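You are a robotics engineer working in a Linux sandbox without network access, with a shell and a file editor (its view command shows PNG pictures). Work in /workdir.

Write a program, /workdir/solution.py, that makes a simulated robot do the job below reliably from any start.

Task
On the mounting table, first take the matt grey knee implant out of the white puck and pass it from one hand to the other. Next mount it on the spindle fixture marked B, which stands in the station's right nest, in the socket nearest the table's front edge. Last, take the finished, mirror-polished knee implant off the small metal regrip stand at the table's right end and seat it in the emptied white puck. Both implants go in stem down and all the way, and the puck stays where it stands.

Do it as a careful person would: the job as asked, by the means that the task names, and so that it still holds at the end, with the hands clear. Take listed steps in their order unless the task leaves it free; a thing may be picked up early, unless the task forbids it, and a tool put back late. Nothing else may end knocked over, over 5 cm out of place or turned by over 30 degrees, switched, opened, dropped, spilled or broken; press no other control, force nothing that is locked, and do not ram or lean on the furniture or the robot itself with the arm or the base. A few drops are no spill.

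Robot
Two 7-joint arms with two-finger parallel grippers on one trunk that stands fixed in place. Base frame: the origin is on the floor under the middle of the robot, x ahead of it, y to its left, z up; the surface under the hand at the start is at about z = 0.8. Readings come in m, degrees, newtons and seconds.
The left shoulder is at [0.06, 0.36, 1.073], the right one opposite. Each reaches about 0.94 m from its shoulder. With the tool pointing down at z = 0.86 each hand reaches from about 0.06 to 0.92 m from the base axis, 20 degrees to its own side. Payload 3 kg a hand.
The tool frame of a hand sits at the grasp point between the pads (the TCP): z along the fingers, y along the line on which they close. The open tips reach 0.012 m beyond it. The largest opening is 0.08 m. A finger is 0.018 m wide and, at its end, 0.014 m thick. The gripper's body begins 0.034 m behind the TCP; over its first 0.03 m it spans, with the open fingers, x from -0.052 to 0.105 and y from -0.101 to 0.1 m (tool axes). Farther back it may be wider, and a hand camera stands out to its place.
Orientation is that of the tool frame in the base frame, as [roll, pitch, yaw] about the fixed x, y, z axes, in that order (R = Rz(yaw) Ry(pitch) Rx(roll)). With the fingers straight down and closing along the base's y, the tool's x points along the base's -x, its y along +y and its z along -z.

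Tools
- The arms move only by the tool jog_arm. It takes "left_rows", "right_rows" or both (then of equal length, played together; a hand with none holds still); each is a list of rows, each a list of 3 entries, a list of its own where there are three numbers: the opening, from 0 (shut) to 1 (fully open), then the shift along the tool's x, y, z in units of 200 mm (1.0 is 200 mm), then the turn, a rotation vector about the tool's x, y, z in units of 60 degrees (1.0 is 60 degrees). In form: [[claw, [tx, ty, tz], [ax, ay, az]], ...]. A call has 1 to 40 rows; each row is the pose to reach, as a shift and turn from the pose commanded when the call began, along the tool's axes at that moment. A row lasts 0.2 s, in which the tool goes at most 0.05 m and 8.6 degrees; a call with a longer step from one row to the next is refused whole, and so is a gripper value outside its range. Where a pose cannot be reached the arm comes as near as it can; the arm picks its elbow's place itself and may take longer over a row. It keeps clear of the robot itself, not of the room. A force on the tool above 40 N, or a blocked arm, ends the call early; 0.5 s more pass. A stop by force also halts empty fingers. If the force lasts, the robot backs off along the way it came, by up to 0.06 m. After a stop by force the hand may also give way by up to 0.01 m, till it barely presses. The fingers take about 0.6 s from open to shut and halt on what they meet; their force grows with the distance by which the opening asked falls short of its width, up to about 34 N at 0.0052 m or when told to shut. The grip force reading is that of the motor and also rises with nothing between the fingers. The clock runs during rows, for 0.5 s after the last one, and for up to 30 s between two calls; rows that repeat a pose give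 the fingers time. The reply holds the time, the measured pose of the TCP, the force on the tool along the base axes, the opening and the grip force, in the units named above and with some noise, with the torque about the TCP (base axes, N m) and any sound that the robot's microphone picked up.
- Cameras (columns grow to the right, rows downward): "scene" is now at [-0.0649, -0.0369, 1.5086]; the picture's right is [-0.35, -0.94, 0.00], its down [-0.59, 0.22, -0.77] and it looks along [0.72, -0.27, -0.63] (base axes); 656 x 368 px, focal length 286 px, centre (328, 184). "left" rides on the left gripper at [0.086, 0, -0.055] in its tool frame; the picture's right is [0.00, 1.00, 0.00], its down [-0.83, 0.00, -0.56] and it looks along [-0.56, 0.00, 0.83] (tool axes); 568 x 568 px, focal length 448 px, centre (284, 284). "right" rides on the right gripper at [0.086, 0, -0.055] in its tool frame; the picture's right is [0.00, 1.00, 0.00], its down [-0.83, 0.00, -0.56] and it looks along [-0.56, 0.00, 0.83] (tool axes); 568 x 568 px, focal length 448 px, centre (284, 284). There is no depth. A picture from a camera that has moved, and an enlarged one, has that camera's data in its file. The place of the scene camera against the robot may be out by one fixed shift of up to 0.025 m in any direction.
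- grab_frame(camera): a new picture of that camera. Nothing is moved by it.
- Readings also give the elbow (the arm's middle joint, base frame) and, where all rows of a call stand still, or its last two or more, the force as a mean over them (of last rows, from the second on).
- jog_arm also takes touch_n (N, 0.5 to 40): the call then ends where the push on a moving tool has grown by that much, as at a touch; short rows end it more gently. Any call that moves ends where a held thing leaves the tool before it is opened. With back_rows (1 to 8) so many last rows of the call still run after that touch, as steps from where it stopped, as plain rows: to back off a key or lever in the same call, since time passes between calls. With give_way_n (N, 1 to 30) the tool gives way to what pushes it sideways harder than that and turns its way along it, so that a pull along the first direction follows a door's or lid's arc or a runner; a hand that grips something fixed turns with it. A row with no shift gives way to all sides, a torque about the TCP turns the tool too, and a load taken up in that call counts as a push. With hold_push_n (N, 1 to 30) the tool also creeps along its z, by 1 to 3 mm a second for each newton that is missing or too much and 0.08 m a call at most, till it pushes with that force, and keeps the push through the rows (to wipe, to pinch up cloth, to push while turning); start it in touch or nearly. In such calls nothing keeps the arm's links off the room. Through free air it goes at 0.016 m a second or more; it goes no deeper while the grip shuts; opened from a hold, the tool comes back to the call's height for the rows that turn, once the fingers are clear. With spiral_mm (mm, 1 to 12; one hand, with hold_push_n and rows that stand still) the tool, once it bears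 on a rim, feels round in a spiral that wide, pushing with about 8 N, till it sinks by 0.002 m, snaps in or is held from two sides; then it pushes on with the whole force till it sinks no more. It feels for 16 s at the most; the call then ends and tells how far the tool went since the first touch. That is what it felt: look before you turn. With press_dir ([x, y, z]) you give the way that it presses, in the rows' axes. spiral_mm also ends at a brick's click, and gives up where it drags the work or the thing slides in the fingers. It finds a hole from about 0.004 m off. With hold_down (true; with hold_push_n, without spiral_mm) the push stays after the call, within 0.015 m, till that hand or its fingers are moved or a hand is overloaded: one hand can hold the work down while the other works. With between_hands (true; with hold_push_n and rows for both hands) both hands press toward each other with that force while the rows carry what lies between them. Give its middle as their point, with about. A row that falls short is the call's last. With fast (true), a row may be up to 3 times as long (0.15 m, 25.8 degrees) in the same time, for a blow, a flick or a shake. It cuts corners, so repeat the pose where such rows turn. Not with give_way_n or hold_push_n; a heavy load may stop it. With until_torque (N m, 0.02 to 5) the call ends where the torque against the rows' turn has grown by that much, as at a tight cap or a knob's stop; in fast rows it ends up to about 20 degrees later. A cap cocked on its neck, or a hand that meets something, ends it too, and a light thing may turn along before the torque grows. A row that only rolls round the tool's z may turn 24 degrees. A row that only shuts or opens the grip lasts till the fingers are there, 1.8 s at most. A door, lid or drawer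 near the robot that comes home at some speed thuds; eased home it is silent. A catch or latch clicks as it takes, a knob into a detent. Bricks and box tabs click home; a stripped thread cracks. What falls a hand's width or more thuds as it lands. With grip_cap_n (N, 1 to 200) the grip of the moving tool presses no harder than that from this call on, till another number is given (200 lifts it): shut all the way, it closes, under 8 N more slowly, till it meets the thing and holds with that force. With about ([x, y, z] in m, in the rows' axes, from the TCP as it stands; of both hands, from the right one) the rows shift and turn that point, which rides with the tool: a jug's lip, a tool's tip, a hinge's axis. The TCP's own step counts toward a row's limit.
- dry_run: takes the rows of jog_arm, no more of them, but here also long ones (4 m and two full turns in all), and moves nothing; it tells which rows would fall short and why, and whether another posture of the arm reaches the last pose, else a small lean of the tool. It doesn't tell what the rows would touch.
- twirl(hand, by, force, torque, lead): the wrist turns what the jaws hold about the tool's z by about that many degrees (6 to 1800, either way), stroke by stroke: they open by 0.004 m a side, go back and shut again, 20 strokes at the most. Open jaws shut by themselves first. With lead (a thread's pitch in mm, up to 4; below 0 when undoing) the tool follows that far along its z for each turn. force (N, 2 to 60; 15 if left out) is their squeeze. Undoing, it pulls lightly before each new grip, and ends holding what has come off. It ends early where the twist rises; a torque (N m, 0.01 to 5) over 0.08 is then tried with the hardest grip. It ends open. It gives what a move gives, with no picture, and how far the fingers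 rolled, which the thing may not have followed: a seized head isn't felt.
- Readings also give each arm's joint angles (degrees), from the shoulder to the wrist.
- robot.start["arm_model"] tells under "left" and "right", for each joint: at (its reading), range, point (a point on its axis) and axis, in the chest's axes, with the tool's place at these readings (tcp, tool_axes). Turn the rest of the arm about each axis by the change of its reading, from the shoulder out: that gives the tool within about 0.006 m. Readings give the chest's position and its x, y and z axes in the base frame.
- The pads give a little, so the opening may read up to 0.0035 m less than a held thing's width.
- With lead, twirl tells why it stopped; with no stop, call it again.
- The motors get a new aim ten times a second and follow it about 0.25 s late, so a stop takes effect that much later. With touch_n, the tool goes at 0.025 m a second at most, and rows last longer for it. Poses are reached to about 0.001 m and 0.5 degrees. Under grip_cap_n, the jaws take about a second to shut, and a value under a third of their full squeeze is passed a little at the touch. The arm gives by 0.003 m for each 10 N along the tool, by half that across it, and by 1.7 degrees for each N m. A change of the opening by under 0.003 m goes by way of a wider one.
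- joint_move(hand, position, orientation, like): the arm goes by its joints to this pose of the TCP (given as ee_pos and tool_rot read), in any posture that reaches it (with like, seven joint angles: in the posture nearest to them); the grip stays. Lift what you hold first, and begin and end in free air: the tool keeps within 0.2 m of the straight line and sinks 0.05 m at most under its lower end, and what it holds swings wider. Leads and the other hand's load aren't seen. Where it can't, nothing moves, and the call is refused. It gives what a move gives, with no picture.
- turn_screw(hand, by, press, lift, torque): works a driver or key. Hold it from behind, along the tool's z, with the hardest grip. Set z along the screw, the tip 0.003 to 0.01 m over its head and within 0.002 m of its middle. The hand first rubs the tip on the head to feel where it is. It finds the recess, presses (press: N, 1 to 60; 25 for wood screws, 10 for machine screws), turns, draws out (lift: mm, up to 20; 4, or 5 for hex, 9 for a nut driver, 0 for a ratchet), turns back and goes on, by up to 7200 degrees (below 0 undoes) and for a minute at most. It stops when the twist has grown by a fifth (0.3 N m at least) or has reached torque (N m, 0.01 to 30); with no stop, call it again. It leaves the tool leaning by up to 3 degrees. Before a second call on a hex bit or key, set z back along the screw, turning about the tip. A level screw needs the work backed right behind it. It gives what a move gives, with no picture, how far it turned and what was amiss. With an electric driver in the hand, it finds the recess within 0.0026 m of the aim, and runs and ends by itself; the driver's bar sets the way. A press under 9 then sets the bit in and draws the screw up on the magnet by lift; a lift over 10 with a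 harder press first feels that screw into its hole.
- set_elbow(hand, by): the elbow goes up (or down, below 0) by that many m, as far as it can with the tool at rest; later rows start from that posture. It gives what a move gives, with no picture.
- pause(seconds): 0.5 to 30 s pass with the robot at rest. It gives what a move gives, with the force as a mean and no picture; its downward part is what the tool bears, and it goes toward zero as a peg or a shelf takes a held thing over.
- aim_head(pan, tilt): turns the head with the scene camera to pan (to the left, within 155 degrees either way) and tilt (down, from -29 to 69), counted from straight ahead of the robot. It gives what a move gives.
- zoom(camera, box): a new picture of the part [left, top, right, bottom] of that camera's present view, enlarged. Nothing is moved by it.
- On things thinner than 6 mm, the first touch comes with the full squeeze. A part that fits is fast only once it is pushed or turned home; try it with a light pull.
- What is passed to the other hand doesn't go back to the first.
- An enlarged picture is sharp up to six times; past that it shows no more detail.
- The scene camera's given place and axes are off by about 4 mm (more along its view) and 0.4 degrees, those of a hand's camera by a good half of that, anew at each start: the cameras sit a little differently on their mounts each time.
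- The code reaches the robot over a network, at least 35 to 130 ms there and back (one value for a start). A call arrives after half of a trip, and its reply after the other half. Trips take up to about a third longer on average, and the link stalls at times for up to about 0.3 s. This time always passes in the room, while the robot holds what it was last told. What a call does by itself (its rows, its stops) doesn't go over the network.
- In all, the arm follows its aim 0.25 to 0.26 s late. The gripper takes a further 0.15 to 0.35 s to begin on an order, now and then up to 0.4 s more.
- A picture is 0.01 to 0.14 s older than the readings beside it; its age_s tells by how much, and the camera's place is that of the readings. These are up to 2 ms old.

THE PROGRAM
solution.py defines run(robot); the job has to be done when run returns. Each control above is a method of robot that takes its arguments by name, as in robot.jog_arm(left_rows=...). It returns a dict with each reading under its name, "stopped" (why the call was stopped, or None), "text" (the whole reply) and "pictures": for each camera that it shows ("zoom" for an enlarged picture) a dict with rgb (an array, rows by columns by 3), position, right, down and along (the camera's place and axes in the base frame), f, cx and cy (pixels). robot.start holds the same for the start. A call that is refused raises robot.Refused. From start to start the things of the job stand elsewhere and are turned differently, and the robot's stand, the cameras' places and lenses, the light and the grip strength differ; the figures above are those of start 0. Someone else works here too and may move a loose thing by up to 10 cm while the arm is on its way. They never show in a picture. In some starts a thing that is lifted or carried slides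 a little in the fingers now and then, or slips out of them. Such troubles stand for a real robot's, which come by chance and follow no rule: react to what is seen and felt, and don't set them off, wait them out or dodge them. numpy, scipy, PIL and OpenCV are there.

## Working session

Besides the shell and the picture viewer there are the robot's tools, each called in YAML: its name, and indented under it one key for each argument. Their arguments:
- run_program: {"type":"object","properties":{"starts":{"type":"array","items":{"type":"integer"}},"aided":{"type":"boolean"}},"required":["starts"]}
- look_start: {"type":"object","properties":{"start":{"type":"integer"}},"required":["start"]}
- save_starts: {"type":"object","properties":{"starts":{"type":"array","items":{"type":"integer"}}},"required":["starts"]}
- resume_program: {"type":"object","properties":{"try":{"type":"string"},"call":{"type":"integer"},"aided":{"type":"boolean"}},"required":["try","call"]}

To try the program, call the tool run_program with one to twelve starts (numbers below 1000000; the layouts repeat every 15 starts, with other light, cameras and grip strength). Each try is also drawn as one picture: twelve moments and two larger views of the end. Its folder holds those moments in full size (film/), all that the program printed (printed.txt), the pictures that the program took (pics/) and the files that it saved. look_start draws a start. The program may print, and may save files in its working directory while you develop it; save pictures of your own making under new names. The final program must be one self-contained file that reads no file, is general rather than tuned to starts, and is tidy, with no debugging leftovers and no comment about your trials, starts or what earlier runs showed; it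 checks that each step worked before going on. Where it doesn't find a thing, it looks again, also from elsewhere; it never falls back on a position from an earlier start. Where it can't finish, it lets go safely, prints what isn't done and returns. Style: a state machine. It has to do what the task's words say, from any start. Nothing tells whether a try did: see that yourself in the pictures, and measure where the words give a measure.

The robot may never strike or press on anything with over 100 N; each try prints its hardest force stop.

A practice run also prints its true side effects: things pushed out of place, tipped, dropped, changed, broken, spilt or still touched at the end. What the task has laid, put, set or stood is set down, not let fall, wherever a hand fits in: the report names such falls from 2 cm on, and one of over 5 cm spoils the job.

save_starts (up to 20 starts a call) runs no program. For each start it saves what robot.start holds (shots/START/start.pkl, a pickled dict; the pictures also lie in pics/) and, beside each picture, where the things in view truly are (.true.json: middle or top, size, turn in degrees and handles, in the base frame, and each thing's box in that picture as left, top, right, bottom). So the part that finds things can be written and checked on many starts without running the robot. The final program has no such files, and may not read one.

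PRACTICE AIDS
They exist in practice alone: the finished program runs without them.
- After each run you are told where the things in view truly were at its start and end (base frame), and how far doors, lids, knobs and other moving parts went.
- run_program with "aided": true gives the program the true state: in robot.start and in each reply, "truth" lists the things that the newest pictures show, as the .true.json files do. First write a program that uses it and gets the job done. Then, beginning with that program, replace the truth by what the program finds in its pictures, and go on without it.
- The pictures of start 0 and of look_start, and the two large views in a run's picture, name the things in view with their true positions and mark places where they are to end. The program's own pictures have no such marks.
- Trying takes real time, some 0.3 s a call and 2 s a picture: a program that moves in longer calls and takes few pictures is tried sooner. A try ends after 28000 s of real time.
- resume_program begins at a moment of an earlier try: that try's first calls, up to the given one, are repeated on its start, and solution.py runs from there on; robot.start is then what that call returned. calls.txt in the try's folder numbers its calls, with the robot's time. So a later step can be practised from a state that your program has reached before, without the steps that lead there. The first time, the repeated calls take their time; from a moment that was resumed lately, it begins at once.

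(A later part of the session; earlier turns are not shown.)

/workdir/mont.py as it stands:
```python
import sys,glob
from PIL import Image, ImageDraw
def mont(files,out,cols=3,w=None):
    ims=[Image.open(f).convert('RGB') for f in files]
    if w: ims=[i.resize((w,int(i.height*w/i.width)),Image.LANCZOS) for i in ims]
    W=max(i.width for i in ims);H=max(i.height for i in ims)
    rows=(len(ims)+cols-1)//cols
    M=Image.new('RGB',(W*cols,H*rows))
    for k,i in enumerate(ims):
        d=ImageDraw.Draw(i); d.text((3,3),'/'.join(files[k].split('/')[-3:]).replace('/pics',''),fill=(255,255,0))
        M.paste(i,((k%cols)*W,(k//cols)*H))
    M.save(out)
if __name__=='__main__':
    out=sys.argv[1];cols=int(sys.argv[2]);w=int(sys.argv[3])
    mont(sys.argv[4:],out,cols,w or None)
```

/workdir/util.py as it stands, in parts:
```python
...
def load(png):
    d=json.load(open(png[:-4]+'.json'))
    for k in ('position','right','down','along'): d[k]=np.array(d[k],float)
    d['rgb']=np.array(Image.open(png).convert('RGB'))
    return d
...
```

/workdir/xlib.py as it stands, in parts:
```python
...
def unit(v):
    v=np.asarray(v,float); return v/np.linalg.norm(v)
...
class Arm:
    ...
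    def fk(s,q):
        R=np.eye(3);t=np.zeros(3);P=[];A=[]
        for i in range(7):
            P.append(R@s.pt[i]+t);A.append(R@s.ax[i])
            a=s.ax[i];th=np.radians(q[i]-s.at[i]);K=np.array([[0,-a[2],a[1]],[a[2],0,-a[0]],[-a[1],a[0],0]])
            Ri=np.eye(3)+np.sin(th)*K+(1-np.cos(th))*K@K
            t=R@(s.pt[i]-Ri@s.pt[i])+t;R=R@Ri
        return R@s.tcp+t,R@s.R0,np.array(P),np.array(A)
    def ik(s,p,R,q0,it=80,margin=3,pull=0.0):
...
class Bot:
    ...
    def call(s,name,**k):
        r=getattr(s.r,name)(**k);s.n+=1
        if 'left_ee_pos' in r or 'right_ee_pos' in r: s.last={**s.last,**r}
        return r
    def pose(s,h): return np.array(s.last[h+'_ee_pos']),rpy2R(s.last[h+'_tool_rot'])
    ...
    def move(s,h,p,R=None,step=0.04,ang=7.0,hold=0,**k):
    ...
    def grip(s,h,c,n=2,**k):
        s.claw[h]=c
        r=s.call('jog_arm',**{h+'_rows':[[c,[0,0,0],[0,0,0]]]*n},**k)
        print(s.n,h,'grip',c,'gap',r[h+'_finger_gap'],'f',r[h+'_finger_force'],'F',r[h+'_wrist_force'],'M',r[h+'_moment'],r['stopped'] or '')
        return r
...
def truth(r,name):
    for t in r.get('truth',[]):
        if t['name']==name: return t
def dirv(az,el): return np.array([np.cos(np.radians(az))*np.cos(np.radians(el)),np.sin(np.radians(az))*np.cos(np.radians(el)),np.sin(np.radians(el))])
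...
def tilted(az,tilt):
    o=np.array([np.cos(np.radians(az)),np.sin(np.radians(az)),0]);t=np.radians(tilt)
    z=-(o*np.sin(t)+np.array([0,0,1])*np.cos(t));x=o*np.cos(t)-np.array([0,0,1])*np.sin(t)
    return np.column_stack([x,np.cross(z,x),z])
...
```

run_program:
  starts: [4]
  aided: true

```text
start 4: the program ran to its end; ended at 1080 s after 608 calls; force stops 1, the hardest at 53 N; side effects: none; picture: runs/014_start4/film.png
truly, at the start (base frame, m): matt knee implant middle [0.452, -0.3, 0.859], turned -90.0 degrees; fixture B socket 1 top [0.795, -0.01, 1.03], turned -110.0 degrees; polished knee implant middle [0.645, -0.65, 1.029], turned -30.0 degrees; white puck socket top [0.452, -0.3, 0.82], turned -90.0 degrees; spindle fixture middle [0.85, -0.01, 1.19], turned -90.0 degrees
truly, at the end (base frame, m): matt knee implant middle [0.452, -0.3, 0.859], turned -90.0 degrees; fixture B socket 1 top [0.795, -0.01, 1.03], turned -110.0 degrees; polished knee implant middle [0.647, -0.652, 1.029], turned 53.0 degrees; white puck socket top [0.452, -0.3, 0.82], turned -90.0 degrees; spindle fixture middle [0.85, -0.01, 1.19], turned -90.0 degrees; right table drawer middle [0.571, -0.568, 0.665], slid to 0.0 (shut 0.0, open 0.38); carrier puck middle [0.452, -0.3, 0.823], turned -90.0 degrees
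truly, parts that move: right table drawer slides from 0 (shut) to 380 (open) mm: 0 at the start, 0 to 0 on the way, 0 at the end
0.088 45.9 46.4 46.6 45.3 47.0 46.4 46.2 45.4 52.0 45.0 45.5 45.0 46.9 46.0 45.7 44.6 44.9 -29.0 0
0.084 50.4 45.1 44.4 45.6 46.1 60.0 60.0 60.3 60.2 60.1 60.0 49.3 44.7 45.0 46.7 47.0 46.1 -39.0 5
0.08 44.7 45.7 45.3 45.7 59.7 60.0 60.2 60.0 60.3 59.9 60.1 59.8 60.0 45.0 44.7 45.6 46.7 -37.0 5
0.074 44.8 45.7 59.9 59.9 59.9 59.9 60.0 59.8 60.0 60.1 60.2 59.9 60.2 60.0 60.1 47.1 46.9 -38.0 5
0.068 45.2 46.8 60.2 60.1 60.3 60.1 59.9 60.4 60.0 60.0 60.0 60.3 60.1 60.0 59.9 46.6 46.1 -47.0 5
0.064 46.2 59.7 60.0 60.0 60.0 60.4 60.1 60.1 59.7 60.1 60.3 60.1 60.2 60.0 59.6 46.3 45.1 -46.0 5
0.06 46.0 44.6 60.2 60.0 60.3 60.1 60.0 59.8 45.8 60.1 60.2 60.2 60.2 60.1 60.2 54.2 45.4 49.0 5
0.056 45.1 60.0 60.3 60.1 60.1 60.2 60.1 45.9 44.3 46.2 60.0 60.3 59.8 60.2 59.8 46.6 46.2 52.0 5
0.052 63.1 59.9 60.1 60.1 60.0 60.0 45.5 45.7 45.8 46.0 59.8 59.9 59.9 60.0 59.9 46.2 45.9 53.0 5
```

```bash
cd /workdir && for s in 3 4 5 6 7 8 10; do echo == $s; grep -E "SLID|heard|MOVED|grip" runs/012_start$s/printed.txt | cut -c1-190 | head -16; done
```

```text
== 3
6 right grip 0.0 gap 0.06 f 30.1 F [0.0, -1.2, 0.4] M [0.01, 0.0, 0.0] 
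11 left grip 0.0 gap 0.0597 f 29.6 F [1.3, 0.4, 0.6] M [-0.09, -0.02, -0.05] 
12 right grip 1.0 gap 0.0801 f 0.1 F [-0.9, -0.9, 0.3] M [-0.01, 0.0, 0.01] 
   ## MOVED 24 jog_arm 42.3 {'name': 'matt knee implant', 'centre': [0.683, -0.126, 0.993], 'size': [0.06, 0.057, 0.078], 'yaw': 35.0, 'tilt': 1, 'foot_top_z': [0.953, 1.033]} -> {'name': 'm
   ## heard thud
24 left grip 1.0 gap 0.0801 f 0.1 F [-0.4, 0.5, -0.2] M [0.02, -0.01, -0.01] 
   ## MOVED 25 jog_arm 44.0 {'name': 'matt knee implant', 'centre': [0.494, 0.327, 0.845], 'size': [0.06, 0.057, 0.078], 'yaw': 101.0, 'tilt': 153, 'foot_top_z': [0.795, 0.896]} -> {'name': 
31 right grip 0.0 gap 0.0425 f 29.0 F [0.9, 0.9, -0.1] M [0.0, 0.0, 0.02] 
== 4
6 right grip 0.0 gap 0.0598 f 40.2 F [0.4, -0.2, 0.1] M [0.06, -0.03, 0.01] 
11 left grip 0.0 gap 0.06 f 40.3 F [0.3, -0.1, 0.7] M [-0.08, 0.04, -0.06] 
12 right grip 1.0 gap 0.0803 f 0.0 F [-0.3, -0.3, 0.2] M [0.0, 0.02, -0.04] 
   ## MOVED 24 jog_arm 41.2 {'name': 'matt knee implant', 'centre': [0.682, -0.127, 0.992], 'size': [0.06, 0.057, 0.078], 'yaw': 35.0, 'tilt': 3, 'foot_top_z': [0.952, 1.033]} -> {'name': 'm
   ## heard thud, thud
24 left grip 1.0 gap 0.0801 f 0.1 F [0.6, -0.7, -0.4] M [0.01, -0.02, 0.01] 
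   ## MOVED 25 jog_arm 42.8 {'name': 'matt knee implant', 'centre': [0.491, 0.215, 0.837], 'size': [0.06, 0.057, 0.078], 'yaw': -151.0, 'tilt': 101, 'foot_top_z': [0.8, 0.874]} -> {'name': '
   ## MOVED 26 jog_arm 45.4 {'name': 'matt knee implant', 'centre': [0.496, 0.256, 0.839], 'size': [0.06, 0.057, 0.078], 'yaw': -4.0, 'tilt': 177, 'foot_top_z': [0.799, 0.879]} -> {'name': '
31 right grip 0.0 gap 0.06 f 40.2 F [0.7, 0.4, 0.3] M [0.02, -0.02, 0.05] 
39 right grip 1.0 gap 0.0799 f 0.1 F [-0.3, -0.7, -0.2] M [-0.04, -0.01, 0.03] 
== 5
6 right grip 0.0 gap 0.0601 f 24.2 F [0.4, 0.1, 0.1] M [0.01, 0.0, 0.04] 
11 left grip 0.0 gap 0.0598 f 24.6 F [-0.1, -0.8, 0.6] M [-0.02, 0.03, -0.05] 
12 right grip 1.0 gap 0.0797 f 0.1 F [0.2, 0.1, -0.6] M [-0.02, -0.04, -0.01] 
   ## SLID 23 jog_arm 49.2 left [ 9.7  0.5 26.1] -> [ 8.6 -0.3 27. ] tilt 3 gap 0.0598 [0.845, -0.01, 1.069]
25 left grip 1.0 gap 0.0801 f 0.0 F [0.1, -0.1, 0.1] M [0.0, 0.01, -0.02] 
32 right grip 0.0 gap 0.0435 f 24.1 F [0.2, 0.7, 0.1] M [0.03, 0.01, 0.02] 
== 6
6 right grip 0.0 gap 0.0601 f 32.3 F [0.2, 0.3, 0.1] M [0.0, -0.01, 0.0] 
11 left grip 0.0 gap 0.0598 f 32.2 F [0.0, -0.3, -0.3] M [-0.07, -0.03, -0.03] 
12 right grip 1.0 gap 0.0798 f 0.1 F [-0.7, -0.1, 0.1] M [0.01, -0.03, 0.01] 
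   ## SLID 18 jog_arm 36.3 left [ 8.7 -0.2 26.2] -> [11.1  0.2 25.4] tilt 5 gap 0.0598 [0.765, -0.11, 1.083]
   ## SLID 24 jog_arm 53.6 left [10.4 -0.4 24.5] -> [11.8 -0.  23.9] tilt 16 gap 0.0598 [0.747, -0.091, 1.011]
   ## MOVED 26 jog_arm 55.9 {'name': 'matt knee implant', 'centre': [0.746, -0.091, 1.01], 'size': [0.06, 0.057, 0.078], 'yaw': 26.0, 'tilt': 17, 'foot_top_z': [0.963, 1.058]} -> {'name': 'm
   ## heard thud
26 left grip 1.0 gap 0.0797 f 0.1 F [0.1, -0.1, 0.1] M [0.06, -0.04, 0.01] 
   ## MOVED 27 jog_arm 57.0 {'name': 'matt knee implant', 'centre': [0.944, -0.296, 0.873], 'size': [0.06, 0.057, 0.078], 'yaw': -27.0, 'tilt': 116, 'foot_top_z': [0.821, 0.925]} -> {'name':
33 right grip 0.0 gap 0.042 f 30.8 F [0.6, 0.1, -0.4] M [-0.01, -0.06, -0.01] 
== 7
6 right grip 0.0 gap 0.0599 f 35.6 F [-0.1, 0.2, -0.1] M [0.01, 0.0, 0.01] 
11 left grip 0.0 gap 0.0599 f 35.4 F [3.3, -0.2, 0.0] M [-0.02, -0.02, 0.07] 
12 right grip 1.0 gap 0.08 f 0.1 F [-0.5, 0.5, -0.8] M [-0.01, 0.0, -0.03] 
21 left grip 1.0 gap 0.0797 f 0.1 F [0.3, 0.5, -0.5] M [0.01, -0.01, -0.01] 
28 right grip 0.0 gap 0.0598 f 35.4 F [0.3, -0.1, -0.3] M [-0.02, -0.01, -0.02] 
39 right grip 1.0 gap 0.0801 f 0.1 F [0.0, 0.0, 0.6] M [0.0, 0.01, 0.01] 
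== 8
6 right grip 0.0 gap 0.06 f 20.9 F [-0.5, 0.0, -0.1] M [-0.01, 0.02, 0.02] 
11 left grip 0.0 gap 0.0599 f 20.7 F [0.9, 0.2, 0.7] M [0.06, 0.02, 0.03] 
12 right grip 1.0 gap 0.0801 f 0.1 F [-0.3, -0.4, 1.0] M [-0.02, 0.01, -0.02] 
   ## MOVED 24 jog_arm 39.1 {'name': 'matt knee implant', 'centre': [0.571, -0.177, 0.968], 'size': [0.06, 0.057, 0.078], 'yaw': 23.0, 'tilt': 3, 'foot_top_z': [0.928, 1.009]} -> {'name': 'm
   ## heard thud
24 left grip 1.0 gap 0.0798 f 0.1 F [0.1, 0.3, -0.5] M [-0.04, 0.0, -0.01] 
   ## MOVED 25 jog_arm 40.7 {'name': 'matt knee implant', 'centre': [0.459, -0.284, 0.85], 'size': [0.06, 0.057, 0.078], 'yaw': -139.0, 'tilt': 149, 'foot_top_z': [0.798, 0.902]} -> {'name':
   ## MOVED 26 jog_arm 41.9 {'name': 'matt knee implant', 'centre': [0.505, -0.258, 0.837], 'size': [0.06, 0.057, 0.078], 'yaw': -108.0, 'tilt': 145, 'foot_top_z': [0.788, 0.885]} -> {'name'
31 right grip 0.0 gap 0.0597 f 20.8 F [-0.5, 0.1, 0.4] M [0.03, -0.02, 0.04] 
39 right grip 1.0 gap 0.0802 f 0.1 F [0.1, -0.6, 0.1] M [0.0, 0.02, 0.0] 
== 10
6 right grip 0.0 gap 0.06 f 31.7 F [0.5, -0.2, -0.4] M [-0.01, 0.03, 0.04] 
11 left grip 0.0 gap 0.0603 f 32.0 F [0.2, 1.3, 0.0] M [-0.07, 0.01, -0.02] 
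12 right grip 1.0 gap 0.0799 f 0.0 F [0.2, 0.6, -0.2] M [-0.05, 0.02, 0.02] 
21 left grip 1.0 gap 0.08 f 0.1 F [-0.3, 0.7, 0.2] M [0.01, 0.0, -0.01] 
28 right grip 0.0 gap 0.0598 f 31.6 F [0.5, -0.2, -0.7] M [0.0, -0.02, 0.0] 
36 right grip 1.0 gap 0.08 f 0.1 F [0.9, -0.7, 0.6] M [-0.01, 0.0, 0.03] 
```

```bash
cd /workdir && cat > x3.py <<'EOF'
import builtins
LOG=open('log.txt','w')
def print(*a,**k): builtins.print(*a,file=LOG,flush=True)
MATT,POL='matt knee implant','polished knee implant'
OFF,ZZ=0.0,0.072
def run(robot):
    b=Bot(robot);r=b.call('grab_frame',camera='scene')
    b.move('left',[0.42,0.2,1.2])
    t=truth(r,MATT) or truth(robot.start,MATT)
    for i in range(3):
        az=t['yaw']-90;M=np.array(t['centre'])-[0,0,0.039];o=dirv(az,0);D=tilted(az,0)
        b.move('right',M+OFF*o+[0,0,0.13],D,hold=2);t=truth(b.call('grab_frame',camera='right'),MATT)
        if np.linalg.norm(np.array(t['centre'])-[0,0,0.039]-M)<0.003:break
        builtins.print('moved',t['centre'],M)
    b.move('right',M+OFF*o+[0,0,ZZ],D,step=0.02,hold=2)
    r=b.grip('right',0.0,1);rel0=None;builtins.print('f',r['right_finger_force'])
    way=[(M+OFF*o+[0,0,ZZ+0.05],D,0.006)]+[([0.58,-0.14,0.98],tilted(280,0),0.04),(M+OFF*o+[0,0,ZZ+0.05],D,0.04)]*5
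    for p,R,st in way:
        r=b.move('right',p,R,step=st)
        t=truth(r,MATT);pp,RR=b.pose('right')
        if t:
            rel=RR.T@(np.array(t['centre'])-pp)*1000
            if rel0 is None or np.linalg.norm(rel-rel0)>1.5: builtins.print(b.n,r['clock'],np.round(rel,1),t['tilt'],r['right_finger_gap'],r.get('heard',''),(r['stopped'] or '')[:50])
            rel0=rel
        if r['right_finger_gap']<0.05: builtins.print('lost',b.n);break
EOF
cat xlib.py x3.py > solution.py
```

```text
(no output)
```

run_program:
  starts: [0,1,2,9,11,3]
  aided: true

```text
start 0: the program ran to its end; ended at 17 s after 9 calls; force stops 0; side effects: none; picture: runs/015_start0/film.png
truly, at the start (base frame, m): matt knee implant middle [0.53, -0.3, 0.859], turned -90.0 degrees; fixture B socket 1 top [0.845, -0.01, 1.03], turned -110.0 degrees; polished knee implant middle [0.695, -0.65, 1.029], turned -30.0 degrees; white puck socket top [0.53, -0.3, 0.82], turned -90.0 degrees; spindle fixture middle [0.9, -0.01, 1.19], turned -90.0 degrees
truly, at the end (base frame, m): matt knee implant middle [0.746, -0.04, 0.83], turned -39.0 degrees; fixture B socket 1 top [0.845, -0.01, 1.03], turned -110.0 degrees; polished knee implant middle [0.695, -0.65, 1.029], turned -30.0 degrees; white puck socket top [0.53, -0.3, 0.82], turned -90.0 degrees; carrier puck middle [0.53, -0.3, 0.823], turned -90.0 degrees; catch tray middle [0.679, 0.022, 0.807], turned -74.0 degrees; right turning nest middle [0.9, -0.01, 0.959], turned to -0.0 degrees (shut 0.0, open 360.0)
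truly, parts that move: right table drawer slides from 0 (shut) to 380 (open) mm: 0 at the start, 0 to 0 on the way, 0 at the end; right turning nest turns from 0 (shut) to 360 (open) degrees: -0 at the start, -0 to -0 on the way, -0 at the end
f 33.8
7 11.1 [ 0.9 -0.3 33.6] 0 0.0598  
8 14.7 [ 1.1  0.4 36.9] 2 0.06  
9 16.7 [-215.6 -105.1  137.4] 90 0.0  stopped in row 7 (right hand): the held thing left
lost 9

start 1: the program ran to its end; ended at 16 s after 8 calls; force stops 0; side effects: none; picture: runs/015_start1/film.png
truly, at the start (base frame, m): matt knee implant middle [0.465, -0.3, 0.859], turned -90.0 degrees; fixture B socket 1 top [0.795, -0.01, 1.03], turned -110.0 degrees; polished knee implant middle [0.645, -0.65, 1.029], turned -30.0 degrees; white puck socket top [0.465, -0.3, 0.82], turned -90.0 degrees
truly, at the end (base frame, m): matt knee implant middle [0.521, -0.374, 0.822], turned -36.0 degrees; fixture B socket 1 top [0.795, -0.01, 1.03], turned -110.0 degrees; white puck socket top [0.465, -0.3, 0.82], turned -90.0 degrees; catch tray middle [0.63, -0.02, 0.807], turned -90.0 degrees; carrier puck middle [0.465, -0.3, 0.823], turned -90.0 degrees; right turning nest middle [0.85, -0.01, 0.959], turned to -0.0 degrees (shut 0.0, open 360.0); spindle fixture middle [0.85, -0.01, 1.19], turned -90.0 degrees; spindle fixture middle [0.85, 0.31, 1.19], turned -90.0 degrees
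truly, parts that move: right table drawer slides from 0 (shut) to 380 (open) mm: 0 at the start, 0 to 0 on the way, 0 at the end; right turning nest turns from 0 (shut) to 360 (open) degrees: -0 at the start, -0 to -0 on the way, -0 at the end
f 33.2
7 11.7 [-1.4 -0.1 38.9] 2 0.0598  
8 15.8 [220.1  99.  157.6] 65 0.0002  stopped in row 15 (right hand): the held thing lef
lost 8

start 2: the program ran to its end; ended at 12 s after 7 calls; force stops 0; side effects: none; picture: runs/015_start2/film.png
truly, at the start (base frame, m): matt knee implant middle [0.578, -0.3, 0.859], turned -90.0 degrees; fixture B socket 1 top [0.795, -0.01, 1.03], turned -110.0 degrees; polished knee implant middle [0.645, -0.65, 1.029], turned -30.0 degrees; white puck socket top [0.578, -0.3, 0.82], turned -90.0 degrees
truly, at the end (base frame, m): matt knee implant middle [0.577, -0.3, 0.859], turned -90.0 degrees; fixture B socket 1 top [0.795, -0.01, 1.03], turned -110.0 degrees; polished knee implant middle [0.645, -0.65, 1.029], turned -30.0 degrees; white puck socket top [0.578, -0.3, 0.82], turned -90.0 degrees; carrier puck middle [0.578, -0.3, 0.823], turned -90.0 degrees; catch tray middle [0.743, -0.02, 0.807], turned -90.0 degrees; right table drawer middle [0.571, -0.568, 0.665], slid to 0.0 (shut 0.0, open 0.38); right turning nest middle [0.85, -0.01, 0.959], turned to -0.0 degrees (shut 0.0, open 360.0); spindle fixture middle [0.85, 0.31, 1.19], turned -90.0 degrees
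truly, parts that move: right table drawer slides from 0 (shut) to 380 (open) mm: 0 at the start, 0 to 0 on the way, 0 at the end; right turning nest turns from 0 (shut) to 360 (open) degrees: -0 at the start, -0 to -0 on the way, -0 at the end
f 32.7
7 12.1 [ 0.5  0.1 83.6] 0 0.0002  stopped in row 9 (right hand): the held thing left
lost 7

start 9: the program ran to its end; ended at 39 s after 15 calls; force stops 0; side effects: casting on the floor; casting was dropped, not set down; picture: runs/015_start9/film.png
truly, at the start (base frame, m): matt knee implant middle [0.411, -0.3, 0.859], turned -90.0 degrees; fixture B socket 1 top [0.745, -0.01, 1.03], turned -110.0 degrees; polished knee implant middle [0.578, -0.666, 1.029], turned 133.0 degrees; white puck socket top [0.411, -0.3, 0.82], turned -90.0 degrees
truly, at the end (base frame, m): matt knee implant middle [0.164, -0.299, 0.047], turned 142.0 degrees; fixture B socket 1 top [0.745, -0.01, 1.03], turned -110.0 degrees; polished knee implant middle [0.578, -0.666, 1.029], turned 133.0 degrees; white puck socket top [0.411, -0.3, 0.82], turned -90.0 degrees; carrier puck middle [0.411, -0.3, 0.823], turned -90.0 degrees; catch tray middle [0.576, -0.02, 0.807], turned -90.0 degrees; right turning nest middle [0.8, -0.01, 0.959], turned to -0.0 degrees (shut 0.0, open 360.0); spindle fixture middle [0.8, 0.31, 1.19], turned -90.0 degrees; spindle fixture middle [0.8, -0.01, 1.19], turned -90.0 degrees; catch tray middle [0.576, 0.3, 0.807], turned -90.0 degrees
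truly, parts that move: right table drawer slides from 0 (shut) to 380 (open) mm: 0 at the start, 0 to 0 on the way, 0 at the end; right turning nest turns from 0 (shut) to 360 (open) degrees: -0 at the start, -0 to -0 on the way, -0 at the end
f 36.8
7 11.3 [ 0.1 -0.5 32.5] 0 0.0598  
13 33.3 [-0.   0.3 32.8] 0 0.0598  
15 39.4 [297.7 166.8 916.5] 111 0.0 thud, thud stopped in row 10 (right hand): the held thing lef
lost 15

start 11: the program ran to its end; ended at 23 s after 10 calls; force stops 0; side effects: none; picture: runs/015_start11/film.png
truly, at the start (base frame, m): matt knee implant middle [0.454, -0.3, 0.859], turned -90.0 degrees; fixture B socket 1 top [0.795, -0.01, 1.03], turned -110.0 degrees; polished knee implant middle [0.645, -0.65, 1.029], turned -30.0 degrees; white puck socket top [0.454, -0.3, 0.82], turned -90.0 degrees
truly, at the end (base frame, m): matt knee implant middle [0.517, -0.273, 0.839], turned -89.0 degrees; fixture B socket 1 top [0.795, -0.01, 1.03], turned -110.0 degrees; white puck socket top [0.435, -0.322, 0.82], turned -106.0 degrees; catch tray middle [0.619, -0.02, 0.807], turned -90.0 degrees; carrier puck middle [0.435, -0.322, 0.823], turned -106.0 degrees; right turning nest middle [0.85, -0.01, 0.959], turned to -0.0 degrees (shut 0.0, open 360.0); spindle fixture middle [0.85, -0.01, 1.19], turned -90.0 degrees; spindle fixture middle [0.85, 0.31, 1.19], turned -90.0 degrees
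truly, parts that move: right table drawer slides from 0 (shut) to 380 (open) mm: 0 at the start, 0 to 0 on the way, 0 at the end; right turning nest turns from 0 (shut) to 360 (open) degrees: -0 at the start, -0 to -0 on the way, -0 at the end
f 31.1
7 11.5 [-1.3 -0.5 32.9] 0 0.06  
10 22.9 [119.7  85.2 141.1] 174 0.0 thud stopped in row 15 (right hand): the held thing lef
lost 10

start 3: the program ran to its end; ended at 49 s after 17 calls; force stops 0; side effects: casting is still touched; picture: runs/015_start3/film.png
truly, at the start (base frame, m): matt knee implant middle [0.447, -0.3, 0.859], turned -90.0 degrees; fixture B socket 1 top [0.795, -0.01, 1.03], turned -110.0 degrees; polished knee implant middle [0.645, -0.65, 1.029], turned -30.0 degrees; white puck socket top [0.447, -0.3, 0.82], turned -90.0 degrees
truly, at the end (base frame, m): matt knee implant middle [0.448, -0.3, 0.908], turned -90.0 degrees; fixture B socket 1 top [0.795, -0.01, 1.03], turned -110.0 degrees; white puck socket top [0.447, -0.3, 0.82], turned -90.0 degrees; carrier puck middle [0.447, -0.3, 0.823], turned -90.0 degrees; catch tray middle [0.612, -0.02, 0.807], turned -90.0 degrees; right table drawer middle [0.571, -0.568, 0.665], slid to 0.0 (shut 0.0, open 0.38); spindle fixture middle [0.85, 0.31, 1.19], turned -90.0 degrees
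truly, parts that move: right table drawer slides from 0 (shut) to 380 (open) mm: 0 at the start, 0 to 0 on the way, 0 at the end; right turning nest turns from 0 (shut) to 360 (open) degrees: -0 at the start, -0 to -0 on the way, -0 at the end
f 30.1
7 12.1 [-0.8  0.4 33.6] 0 0.06
```

```bash
cd /workdir && sed -i 's/OFF,ZZ=0.0,0.072/OFF,ZZ=0.0,0.058/; s/<0.05: builtins/<0.03: builtins/' x3.py && sed -i "s/builtins.print('f',r\['right_finger_force'\])/builtins.print('f',r['right_finger_force'],r['right_finger_gap'],r['right_wrist_force'])/" x3.py && cat xlib.py x3.py > solution.py
```

```text
(no output)
```

run_program:
  starts: [0,1,2,9,11]
  aided: true

```text
start 0: the program ran to its end; ended at 50 s after 17 calls; force stops 0; side effects: casting is still touched; picture: runs/016_start0/film.png
truly, at the start (base frame, m): matt knee implant middle [0.53, -0.3, 0.859], turned -90.0 degrees; fixture B socket 1 top [0.845, -0.01, 1.03], turned -110.0 degrees; polished knee implant middle [0.695, -0.65, 1.029], turned -30.0 degrees; white puck socket top [0.53, -0.3, 0.82], turned -90.0 degrees; spindle fixture middle [0.9, -0.01, 1.19], turned -90.0 degrees
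truly, at the end (base frame, m): matt knee implant middle [0.53, -0.296, 0.907], turned -90.0 degrees; fixture B socket 1 top [0.845, -0.01, 1.03], turned -110.0 degrees; white puck socket top [0.531, -0.299, 0.82], turned -90.0 degrees; carrier puck middle [0.531, -0.299, 0.823], turned -90.0 degrees; catch tray middle [0.695, -0.02, 0.807], turned -90.0 degrees; right table drawer middle [0.621, -0.568, 0.665], slid to 0.0 (shut 0.0, open 0.38)
truly, parts that move: right table drawer slides from 0 (shut) to 380 (open) mm: 0 at the start, 0 to 0 on the way, 0 at the end; right turning nest turns from 0 (shut) to 360 (open) degrees: -0 at the start, -0 to -0 on the way, -0 at the end
f 33.5 0.0376 [-0.8, -0.3, -0.4]
7 13.1 [ 0.6  1.1 17.5] 1 0.0376  
15 42.5 [ 0.2  4.3 18.9] 6 0.0387

start 1: the program ran to its end; ended at 50 s after 17 calls; force stops 0; side effects: casting is still touched; picture: runs/016_start1/film.png
truly, at the start (base frame, m): matt knee implant middle [0.465, -0.3, 0.859], turned -90.0 degrees; fixture B socket 1 top [0.795, -0.01, 1.03], turned -110.0 degrees; polished knee implant middle [0.645, -0.65, 1.029], turned -30.0 degrees; white puck socket top [0.465, -0.3, 0.82], turned -90.0 degrees
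truly, at the end (base frame, m): matt knee implant middle [0.465, -0.299, 0.911], turned -90.0 degrees; fixture B socket 1 top [0.795, -0.01, 1.03], turned -110.0 degrees; white puck socket top [0.465, -0.3, 0.82], turned -90.0 degrees; carrier puck middle [0.465, -0.3, 0.823], turned -90.0 degrees; catch tray middle [0.63, -0.02, 0.807], turned -90.0 degrees; right table drawer middle [0.571, -0.568, 0.665], slid to 0.0 (shut 0.0, open 0.38); spindle fixture middle [0.85, 0.31, 1.19], turned -90.0 degrees
truly, parts that move: right table drawer slides from 0 (shut) to 380 (open) mm: 0 at the start, 0 to 0 on the way, 0 at the end; right turning nest turns from 0 (shut) to 360 (open) degrees: -0 at the start, -0 to -0 on the way, -0 at the end
f 33.2 0.038 [0.2, 0.9, 0.4]
7 13.2 [ 0.1  0.7 17.3] 1 0.0375

start 2: the program ran to its end; ended at 49 s after 17 calls; force stops 0; side effects: casting is still touched; picture: runs/016_start2/film.png
truly, at the start (base frame, m): matt knee implant middle [0.578, -0.3, 0.859], turned -90.0 degrees; fixture B socket 1 top [0.795, -0.01, 1.03], turned -110.0 degrees; polished knee implant middle [0.645, -0.65, 1.029], turned -30.0 degrees; white puck socket top [0.578, -0.3, 0.82], turned -90.0 degrees
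truly, at the end (base frame, m): matt knee implant middle [0.577, -0.296, 0.91], turned -90.0 degrees; fixture B socket 1 top [0.795, -0.01, 1.03], turned -110.0 degrees; polished knee implant middle [0.645, -0.65, 1.029], turned -30.0 degrees; white puck socket top [0.578, -0.3, 0.82], turned -90.0 degrees; carrier puck middle [0.578, -0.3, 0.823], turned -90.0 degrees; catch tray middle [0.743, -0.02, 0.807], turned -90.0 degrees; right table drawer middle [0.571, -0.568, 0.665], slid to 0.0 (shut 0.0, open 0.38); right turning nest middle [0.85, -0.01, 0.959], turned to -0.0 degrees (shut 0.0, open 360.0); spindle fixture middle [0.85, 0.31, 1.19], turned -90.0 degrees
truly, parts that move: right table drawer slides from 0 (shut) to 380 (open) mm: 0 at the start, 0 to 0 on the way, 0 at the end; right turning nest turns from 0 (shut) to 360 (open) degrees: -0 at the start, -0 to -0 on the way, -0 at the end
f 32.7 0.0373 [1.0, -0.1, -0.7]
7 12.9 [ 0.1  0.4 17.7] 1 0.0373  
11 27.4 [-0.4  4.  18.5] 5 0.0385

start 9: the program ran to its end; ended at 49 s after 17 calls; force stops 0; side effects: casting is still touched; picture: runs/016_start9/film.png
truly, at the start (base frame, m): matt knee implant middle [0.411, -0.3, 0.859], turned -90.0 degrees; fixture B socket 1 top [0.745, -0.01, 1.03], turned -110.0 degrees; polished knee implant middle [0.578, -0.666, 1.029], turned 133.0 degrees; white puck socket top [0.411, -0.3, 0.82], turned -90.0 degrees
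truly, at the end (base frame, m): matt knee implant middle [0.411, -0.296, 0.913], turned -90.0 degrees; fixture B socket 1 top [0.745, -0.01, 1.03], turned -110.0 degrees; white puck socket top [0.411, -0.3, 0.82], turned -90.0 degrees; carrier puck middle [0.411, -0.3, 0.823], turned -90.0 degrees; catch tray middle [0.576, -0.02, 0.807], turned -90.0 degrees; right table drawer middle [0.521, -0.568, 0.665], slid to 0.0 (shut 0.0, open 0.38); spindle fixture middle [0.8, 0.31, 1.19], turned -90.0 degrees; spindle fixture middle [0.8, -0.01, 1.19], turned -90.0 degrees; catch tray middle [0.576, 0.3, 0.807], turned -90.0 degrees
truly, parts that move: right table drawer slides from 0 (shut) to 380 (open) mm: 0 at the start, 0 to 0 on the way, 0 at the end; right turning nest turns from 0 (shut) to 360 (open) degrees: -0 at the start, -0 to -0 on the way, -0 at the end
f 36.8 0.0378 [0.8, -0.5, -0.6]
7 12.7 [ 0.3  0.8 20.3] 1 0.0406  
12 31.3 [ 0.5  4.5 15.6] 5 0.0347

start 11: the program ran to its end; ended at 49 s after 17 calls; force stops 0; side effects: casting is still touched; picture: runs/016_start11/film.png
truly, at the start (base frame, m): matt knee implant middle [0.454, -0.3, 0.859], turned -90.0 degrees; fixture B socket 1 top [0.795, -0.01, 1.03], turned -110.0 degrees; polished knee implant middle [0.645, -0.65, 1.029], turned -30.0 degrees; white puck socket top [0.454, -0.3, 0.82], turned -90.0 degrees
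truly, at the end (base frame, m): matt knee implant middle [0.454, -0.297, 0.91], turned -90.0 degrees; fixture B socket 1 top [0.795, -0.01, 1.03], turned -110.0 degrees; white puck socket top [0.453, -0.3, 0.82], turned -90.0 degrees; carrier puck middle [0.453, -0.3, 0.823], turned -90.0 degrees; catch tray middle [0.619, -0.02, 0.807], turned -90.0 degrees; right table drawer middle [0.571, -0.568, 0.665], slid to 0.0 (shut 0.0, open 0.38); spindle fixture middle [0.85, 0.31, 1.19], turned -90.0 degrees
truly, parts that move: right table drawer slides from 0 (shut) to 380 (open) mm: 0 at the start, 0 to 0 on the way, 0 at the end; right turning nest turns from 0 (shut) to 360 (open) degrees: -0 at the start, -0 to -0 on the way, -0 at the end
f 31.2 0.0371 [0.1, -0.6, -0.1]
7 12.5 [ 0.  -0.4 17.3] 1 0.037  
12 30.8 [-0.2  3.  17.8] 4 0.0383
```

```bash
cd /workdir && cat > k2.py <<'EOF'
exec(open('xlib.py').read())
st=pickle.load(open('shots/0/start.pkl','rb'))
A={h:Arm(st,h) for h in('left','right')}
print(A['left'].rng.T);print(A['right'].rng.T)
print(A['left'].pt,A['left'].ax,A['left'].tcp)
rng=np.random.default_rng(0)
def sols(h,p,R,n=30):
    a=A[h];out=[]
    for i in range(n):
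        q,e=a.ik(np.array(p),R,rng.uniform(a.rng[:,0],a.rng[:,1])*0.7,pull=8,it=100)
        if e<1e-3 and not any(np.abs(q-o[1]).max()<25 for o in out):
            m=np.minimum(q-a.rng[:,0],a.rng[:,1]-q).min();out.append((m,q,a.fk(q)[2][3]))
    return sorted(out,key=lambda o:-o[0])
for nm,h,p,R in [('mount','left',[0.845,-0.01,1.07],tilted(165,90)),('mount near','left',[0.745,0.04,1.07],tilted(165,90)),('hand','left',[0.58,-0.12,1.02],tilted(140,90)),('hand','right',[0.58,-0.12,1.04],tilted(320,0))]:
    print(nm,h)
    for m,q,e in sols(h,p,R)[:5]: print('  ',round(m),np.round(q),np.round(e,2))
EOF
python3 k2.py; python3 mont.py tmp/a.png 3 640 runs/006_start0/pics/039_left.png runs/006_start0/pics/043_left.png runs/006_start0/pics/046_left.png runs/006_start0/pics/050_left.png runs/011_start0/pics/050_right.png runs/011_start0/pics/053_right.png
```

```text
[[-164.  -99. -164.    6. -164.  -33. -209.]
 [ 164.   99.  164.  174.  164.  179.  119.]]
[[-164.  -99. -164.    6. -164.  -33. -209.]
 [ 164.   99.  164.  174.  164.  179.  119.]]
[[ 0.0601  0.3599  1.0729]
 [ 0.0601  0.3599  1.0729]
 [ 0.0817  0.3425  1.3877]
 [ 0.142   0.2866  1.3805]
 [ 0.4198  0.0299  1.4861]
 [ 0.4198  0.0299  1.4861]
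 [ 0.4843 -0.0299  1.3791]] [[ 0.      0.     -1.    ]
 [ 0.6261  0.7797  0.    ]
 [-0.0684  0.0549 -0.9961]
 [ 0.6799  0.7333 -0.0063]
 [-0.7322  0.6784 -0.0607]
 [ 0.6797  0.7335  0.    ]
 [-0.0001  0.0001  1.    ]] [ 0.4844 -0.0299  1.2791]
mount left
   10 [  52.   51.  -39.   69. -154.   20. -175.] [0.28 0.17 1.22]
mount near left
hand left
hand right
   58 [ -29.   10.   56.  116.  -10.   59. -108.] [ 0.18 -0.35  1.38]
   58 [  67.    8.  -44.  116.    7.   59. -120.] [ 0.15 -0.29  1.38]
   58 [  40.    6.  -16.  116.    2.   58. -117.] [ 0.16 -0.3   1.38]
   58 [ 100.   41.  -88.  113.   44.   72. -144.] [ 0.11 -0.14  1.31]
   52 [ -80.  -47.   89.  112.   49.   76. -147.] [ 0.1  -0.12  1.29]
```

View /workdir/tmp/a.png

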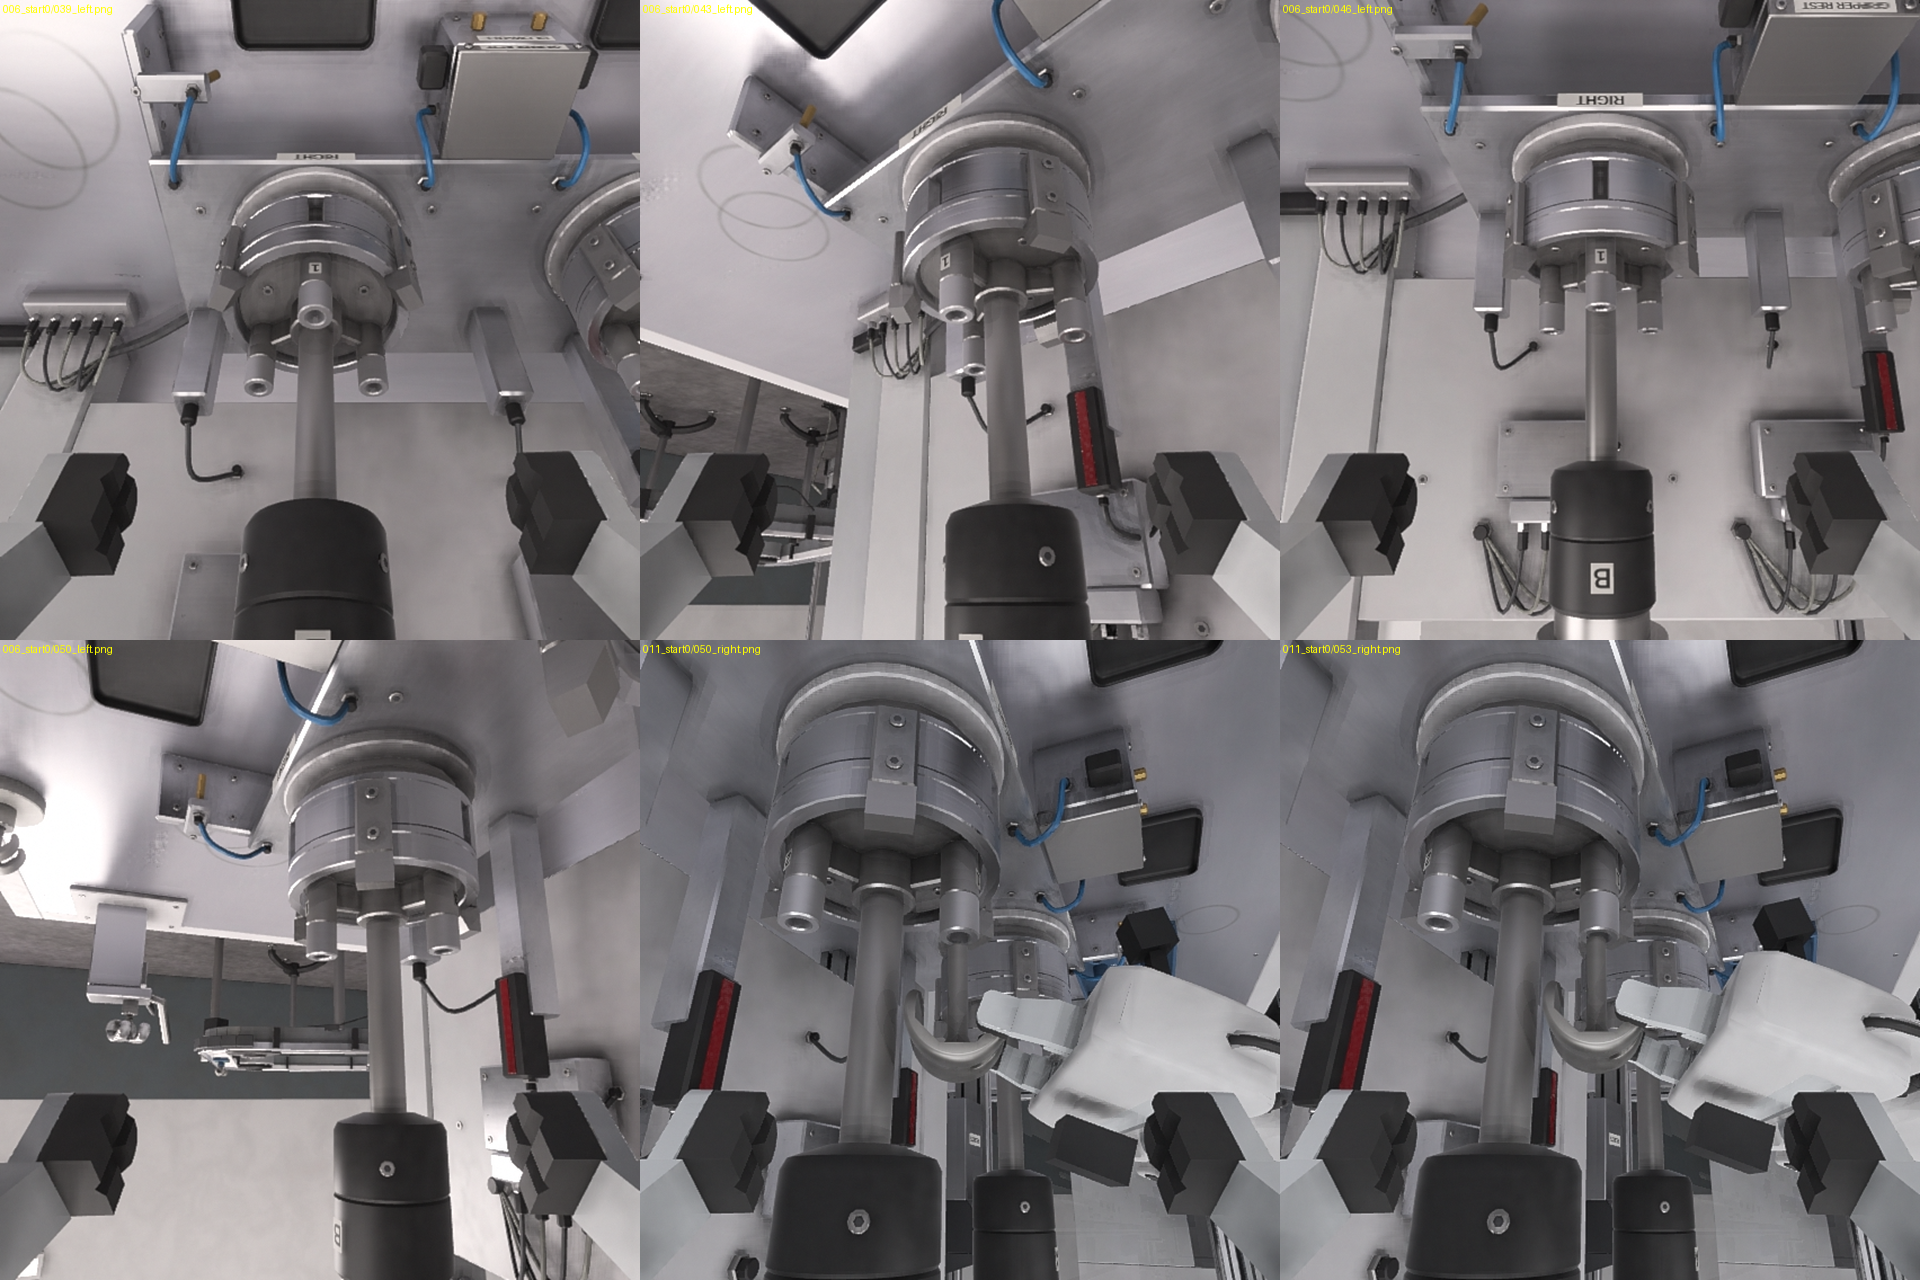

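```bash
cd /workdir && cat > kin.py <<'EOF'
exec(open('/workdir/xlib.py').read())
class Chain:
    def __init__(s,start,hand):
        m=start['arm_model'][hand]
        s.at=np.array(m['at']);s.lo,s.hi=np.array(m['range'],float).T
        C=np.array(start['chest axes']).T;c=np.array(start['chest position'])
        s.pt=np.array(m['point'])@C.T+c;s.ax=np.array([unit(a) for a in m['axis']])@C.T
        s.tcp=C@np.array(m['tcp'])+c;s.R0=Rot.from_matrix(C@np.array(m['tool_axes']).T).as_matrix()
        s.K=[np.cross(np.eye(3),a) for a in s.ax]
    def fk(s,q):
        n=len(q);R=np.tile(np.eye(3),(n,1,1));t=np.zeros((n,3));P=np.empty((n,7,3));A=np.empty((n,7,3))
        th=np.radians(q-s.at)
        for i,K in enumerate(s.K):
            P[:,i]=R@s.pt[i]+t;A[:,i]=R@s.ax[i]
            R=R@(np.eye(3)+np.sin(th[:,i,None,None])*K+(1-np.cos(th[:,i,None,None]))*(K@K))
            t=P[:,i]-R@s.pt[i]
        return R@s.tcp+t,R@s.R0,P,A
    def ik(s,p,R,q,it=40):
        q=np.array(q,float)
        for k in range(it):
            pp,RR,P,A=s.fk(q)
            e=np.c_[p-pp,0.3*Rot.from_matrix(R@RR.transpose(0,2,1)).as_rotvec()]
            J=np.concatenate([np.cross(A,pp[:,None]-P),0.3*A],2)
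            dq=np.degrees(J@np.linalg.solve(J.transpose(0,2,1)@J+1e-4*np.eye(6),e[...,None]))[...,0]
            q=np.clip(q+dq*np.minimum(1,25/(np.abs(dq).max(1,keepdims=True)+1e-9)),s.lo,s.hi)
        return q,np.linalg.norm(e,axis=1)
    def margin(s,q): return np.minimum(q-s.lo,s.hi-q).min(-1)
    def sols(s,p,R,n=400):
        q,e=s.ik(np.array(p),R,np.random.default_rng(0).uniform(s.lo,s.hi,(n,7)),60)
        q=q[e<1e-3];q=q[np.argsort(-s.margin(q))];out=[]
        for x in q:
            if not any(np.abs(x-o).max()<35 for o in out): out.append(x)
        return np.array(out).reshape(-1,7)
st=pickle.load(open('/workdir/shots/0/start.pkl','rb'))
A={h:Chain(st,h) for h in('left','right')}
def show(nm,h,p,R,n=4):
    Q=A[h].sols(p,R);print(nm,h)
    for q in Q[:n]: print('  ',round(A[h].margin(q)),np.round(q),np.round(A[h].fk(q[None])[2][0,3],2))
EOF
cat > k2.py <<'EOF'
exec(open('kin.py').read())
for az in (150,165,180):
  for tilt in (60,75,90):
    for nm,p in (('far',[0.845,-0.06,1.07]),('near',[0.745,0.04,1.07])):
        show(f'{nm} az{az} t{tilt}','left',p,tilted(az,tilt),2)
for az in (100,120,140):
    for tilt in (60,75,90): show(f'hand az{az} t{tilt}','left',[0.58,-0.12,1.02],tilted(az,tilt),2)
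EOF
time python3 k2.py
```

```text
far az150 t60 left
   44 [ 50.  55. -31.  63.  70.  12. -48.] [0.29 0.16 1.2 ]
   42 [  4.  57.  35.  63. -68.  11.  40.] [0.36 0.29 1.19]
near az150 t60 left
   51 [ 74.  37. -54.  99. 113.  18. -90.] [0.19 0.16 1.29]
   48 [-99. -44. 115. 100. 116.  25. -85.] [0.17 0.13 1.27]
far az150 t75 left
   36 [  50.   59.  -33.   54.  128.    7. -101.] [0.29 0.15 1.18]
   32 [-122.  -64.  130.   57.  132.   13.  -90.] [0.27 0.13 1.16]
near az150 t75 left
   14 [ -95.  -50.  109.  103.  150.   32. -109.] [0.16 0.11 1.26]
   14 [ 138.  -85.  -91.  104. -150.   33.   70.] [0.35 0.51 1.1 ]
far az150 t90 left
near az150 t90 left
far az165 t60 left
   48 [ 19.  50.  12.  63. -68.  15.  65.] [0.33 0.25 1.21]
   40 [ 56.  58. -41.  67.  38.   7.  -1.] [0.27 0.14 1.19]
near az165 t60 left
   46 [ 85.  52. -67.  98. 108.  13. -61.] [0.16 0.1  1.24]
   45 [-96. -51. 114.  98. 107.  12. -62.] [0.16 0.1  1.24]
far az165 t75 left
   28 [-121.  -71.  130.   55.   87.   -4.  -37.] [0.28 0.12 1.13]
   27 [ 58.  69. -46.  56.  83.  -6. -36.] [0.28 0.12 1.13]
near az165 t75 left
   17 [-88. -82.  93. 100. 146.  25. -68.] [0.13 0.04 1.11]
   15 [ 143.  -55. -104.  106. -148.   42.  104.] [0.32 0.46 1.24]
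far az165 t90 left
   28 [-121.  -68.  117.   53. -136.    7. -168.] [0.28 0.13 1.16]
   28 [  59.   68.  -62.   53. -136.    7. -169.] [0.28 0.13 1.16]
near az165 t90 left
   3 [-120.  -28.  144.  105. -161.   36. -179.] [0.21 0.21 1.32]
   3 [  63.   29.  -40.  105. -161.   36. -177.] [0.2  0.2  1.32]
far az180 t60 left
   48 [ 42.  51. -22.  63. -42.  21.  70.] [0.3  0.19 1.21]
   41 [ 57.  58. -46.  66.  -3.  16.  49.] [0.27 0.14 1.19]
near az180 t60 left
   40 [-93. -59. 110. 101.  73.   7. -14.] [0.15 0.08 1.21]
   38 [ 86.  57. -68. 101.  70.   5. -12.] [0.15 0.08 1.22]
far az180 t75 left
   33 [ 62.  65. -61.  68. -29.   4.  86.] [0.27 0.13 1.17]
   33 [-118.  -65.  119.   68.  -30.    4.   86.] [0.27 0.13 1.17]
near az180 t75 left
   29 [  81.   55.  -75.   89. -128.   -4. -178.] [0.18 0.1  1.24]
   28 [-95. -68. 110.  88. 132.  -5. -65.] [0.17 0.07 1.17]
far az180 t90 left
   11 [-111.  -88.   90.   71.  -12.   -2.  101.] [0.25 0.1  1.08]
   9 [ 69.  90. -90.  71.  -4.  -2.  94.] [0.25 0.09 1.07]
near az180 t90 left
   35 [  87.   60.  -77.   97. -129.   15. -171.] [0.15 0.08 1.22]
   35 [ -93.  -57.  105.   98. -128.   17. -174.] [0.16 0.09 1.23]
hand az100 t60 left
   65 [  33.   20.    7.  109.   92.   33. -118.] [0.21 0.25 1.34]
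   64 [  67.   23.  -32.  110.  100.   44. -116.] [0.17 0.2  1.34]
hand az100 t75 left
   62 [  -8.   32.   51.  110.  102.   29. -143.] [0.28 0.33 1.31]
   53 [  25.   22.   12.  112.  111.   44. -137.] [0.23 0.26 1.34]
hand az100 t90 left
   51 [ -12.   37.   52.  112.  112.   44. -158.] [0.3  0.35 1.3 ]
   42 [  18.   25.   16.  114.  122.   59. -150.] [0.25 0.27 1.32]
hand az120 t60 left
   46 [  54.   21.  -10.  108.  118.   17. -124.] [0.18 0.22 1.34]
   44 [  85.   27.  -46.  111.  120.   28. -114.] [0.13 0.17 1.33]
hand az120 t75 left
   21 [  40.   19.    1.  112.  143.   31. -153.] [0.2  0.24 1.34]
   21 [-104.  -23.  143.  114.  143.   38. -141.] [0.15 0.19 1.34]
hand az120 t90 left
   16 [ -19.   41.   63.  114.  148.   37. -191.] [0.31 0.37 1.29]
   13 [  21.   22.   19.  118.  151.   49. -168.] [0.23 0.27 1.34]
hand az140 t60 left
   33 [-69. -56. 105. 111. 131.  26. -83.] [0.04 0.07 1.23]
   33 [110.  53. -73. 110. 131.  24. -85.] [0.04 0.08 1.24]
hand az140 t75 left
   4 [-62. -89.  93. 116. 160.  40. -76.] [-0.01  0.04  1.07]
   4 [ -27.   60.   77.  115. -160.   39.  108.] [0.35 0.42 1.22]
hand az140 t90 left
real	0m12.144s
user	0m11.986s
sys	0m0.088s
```

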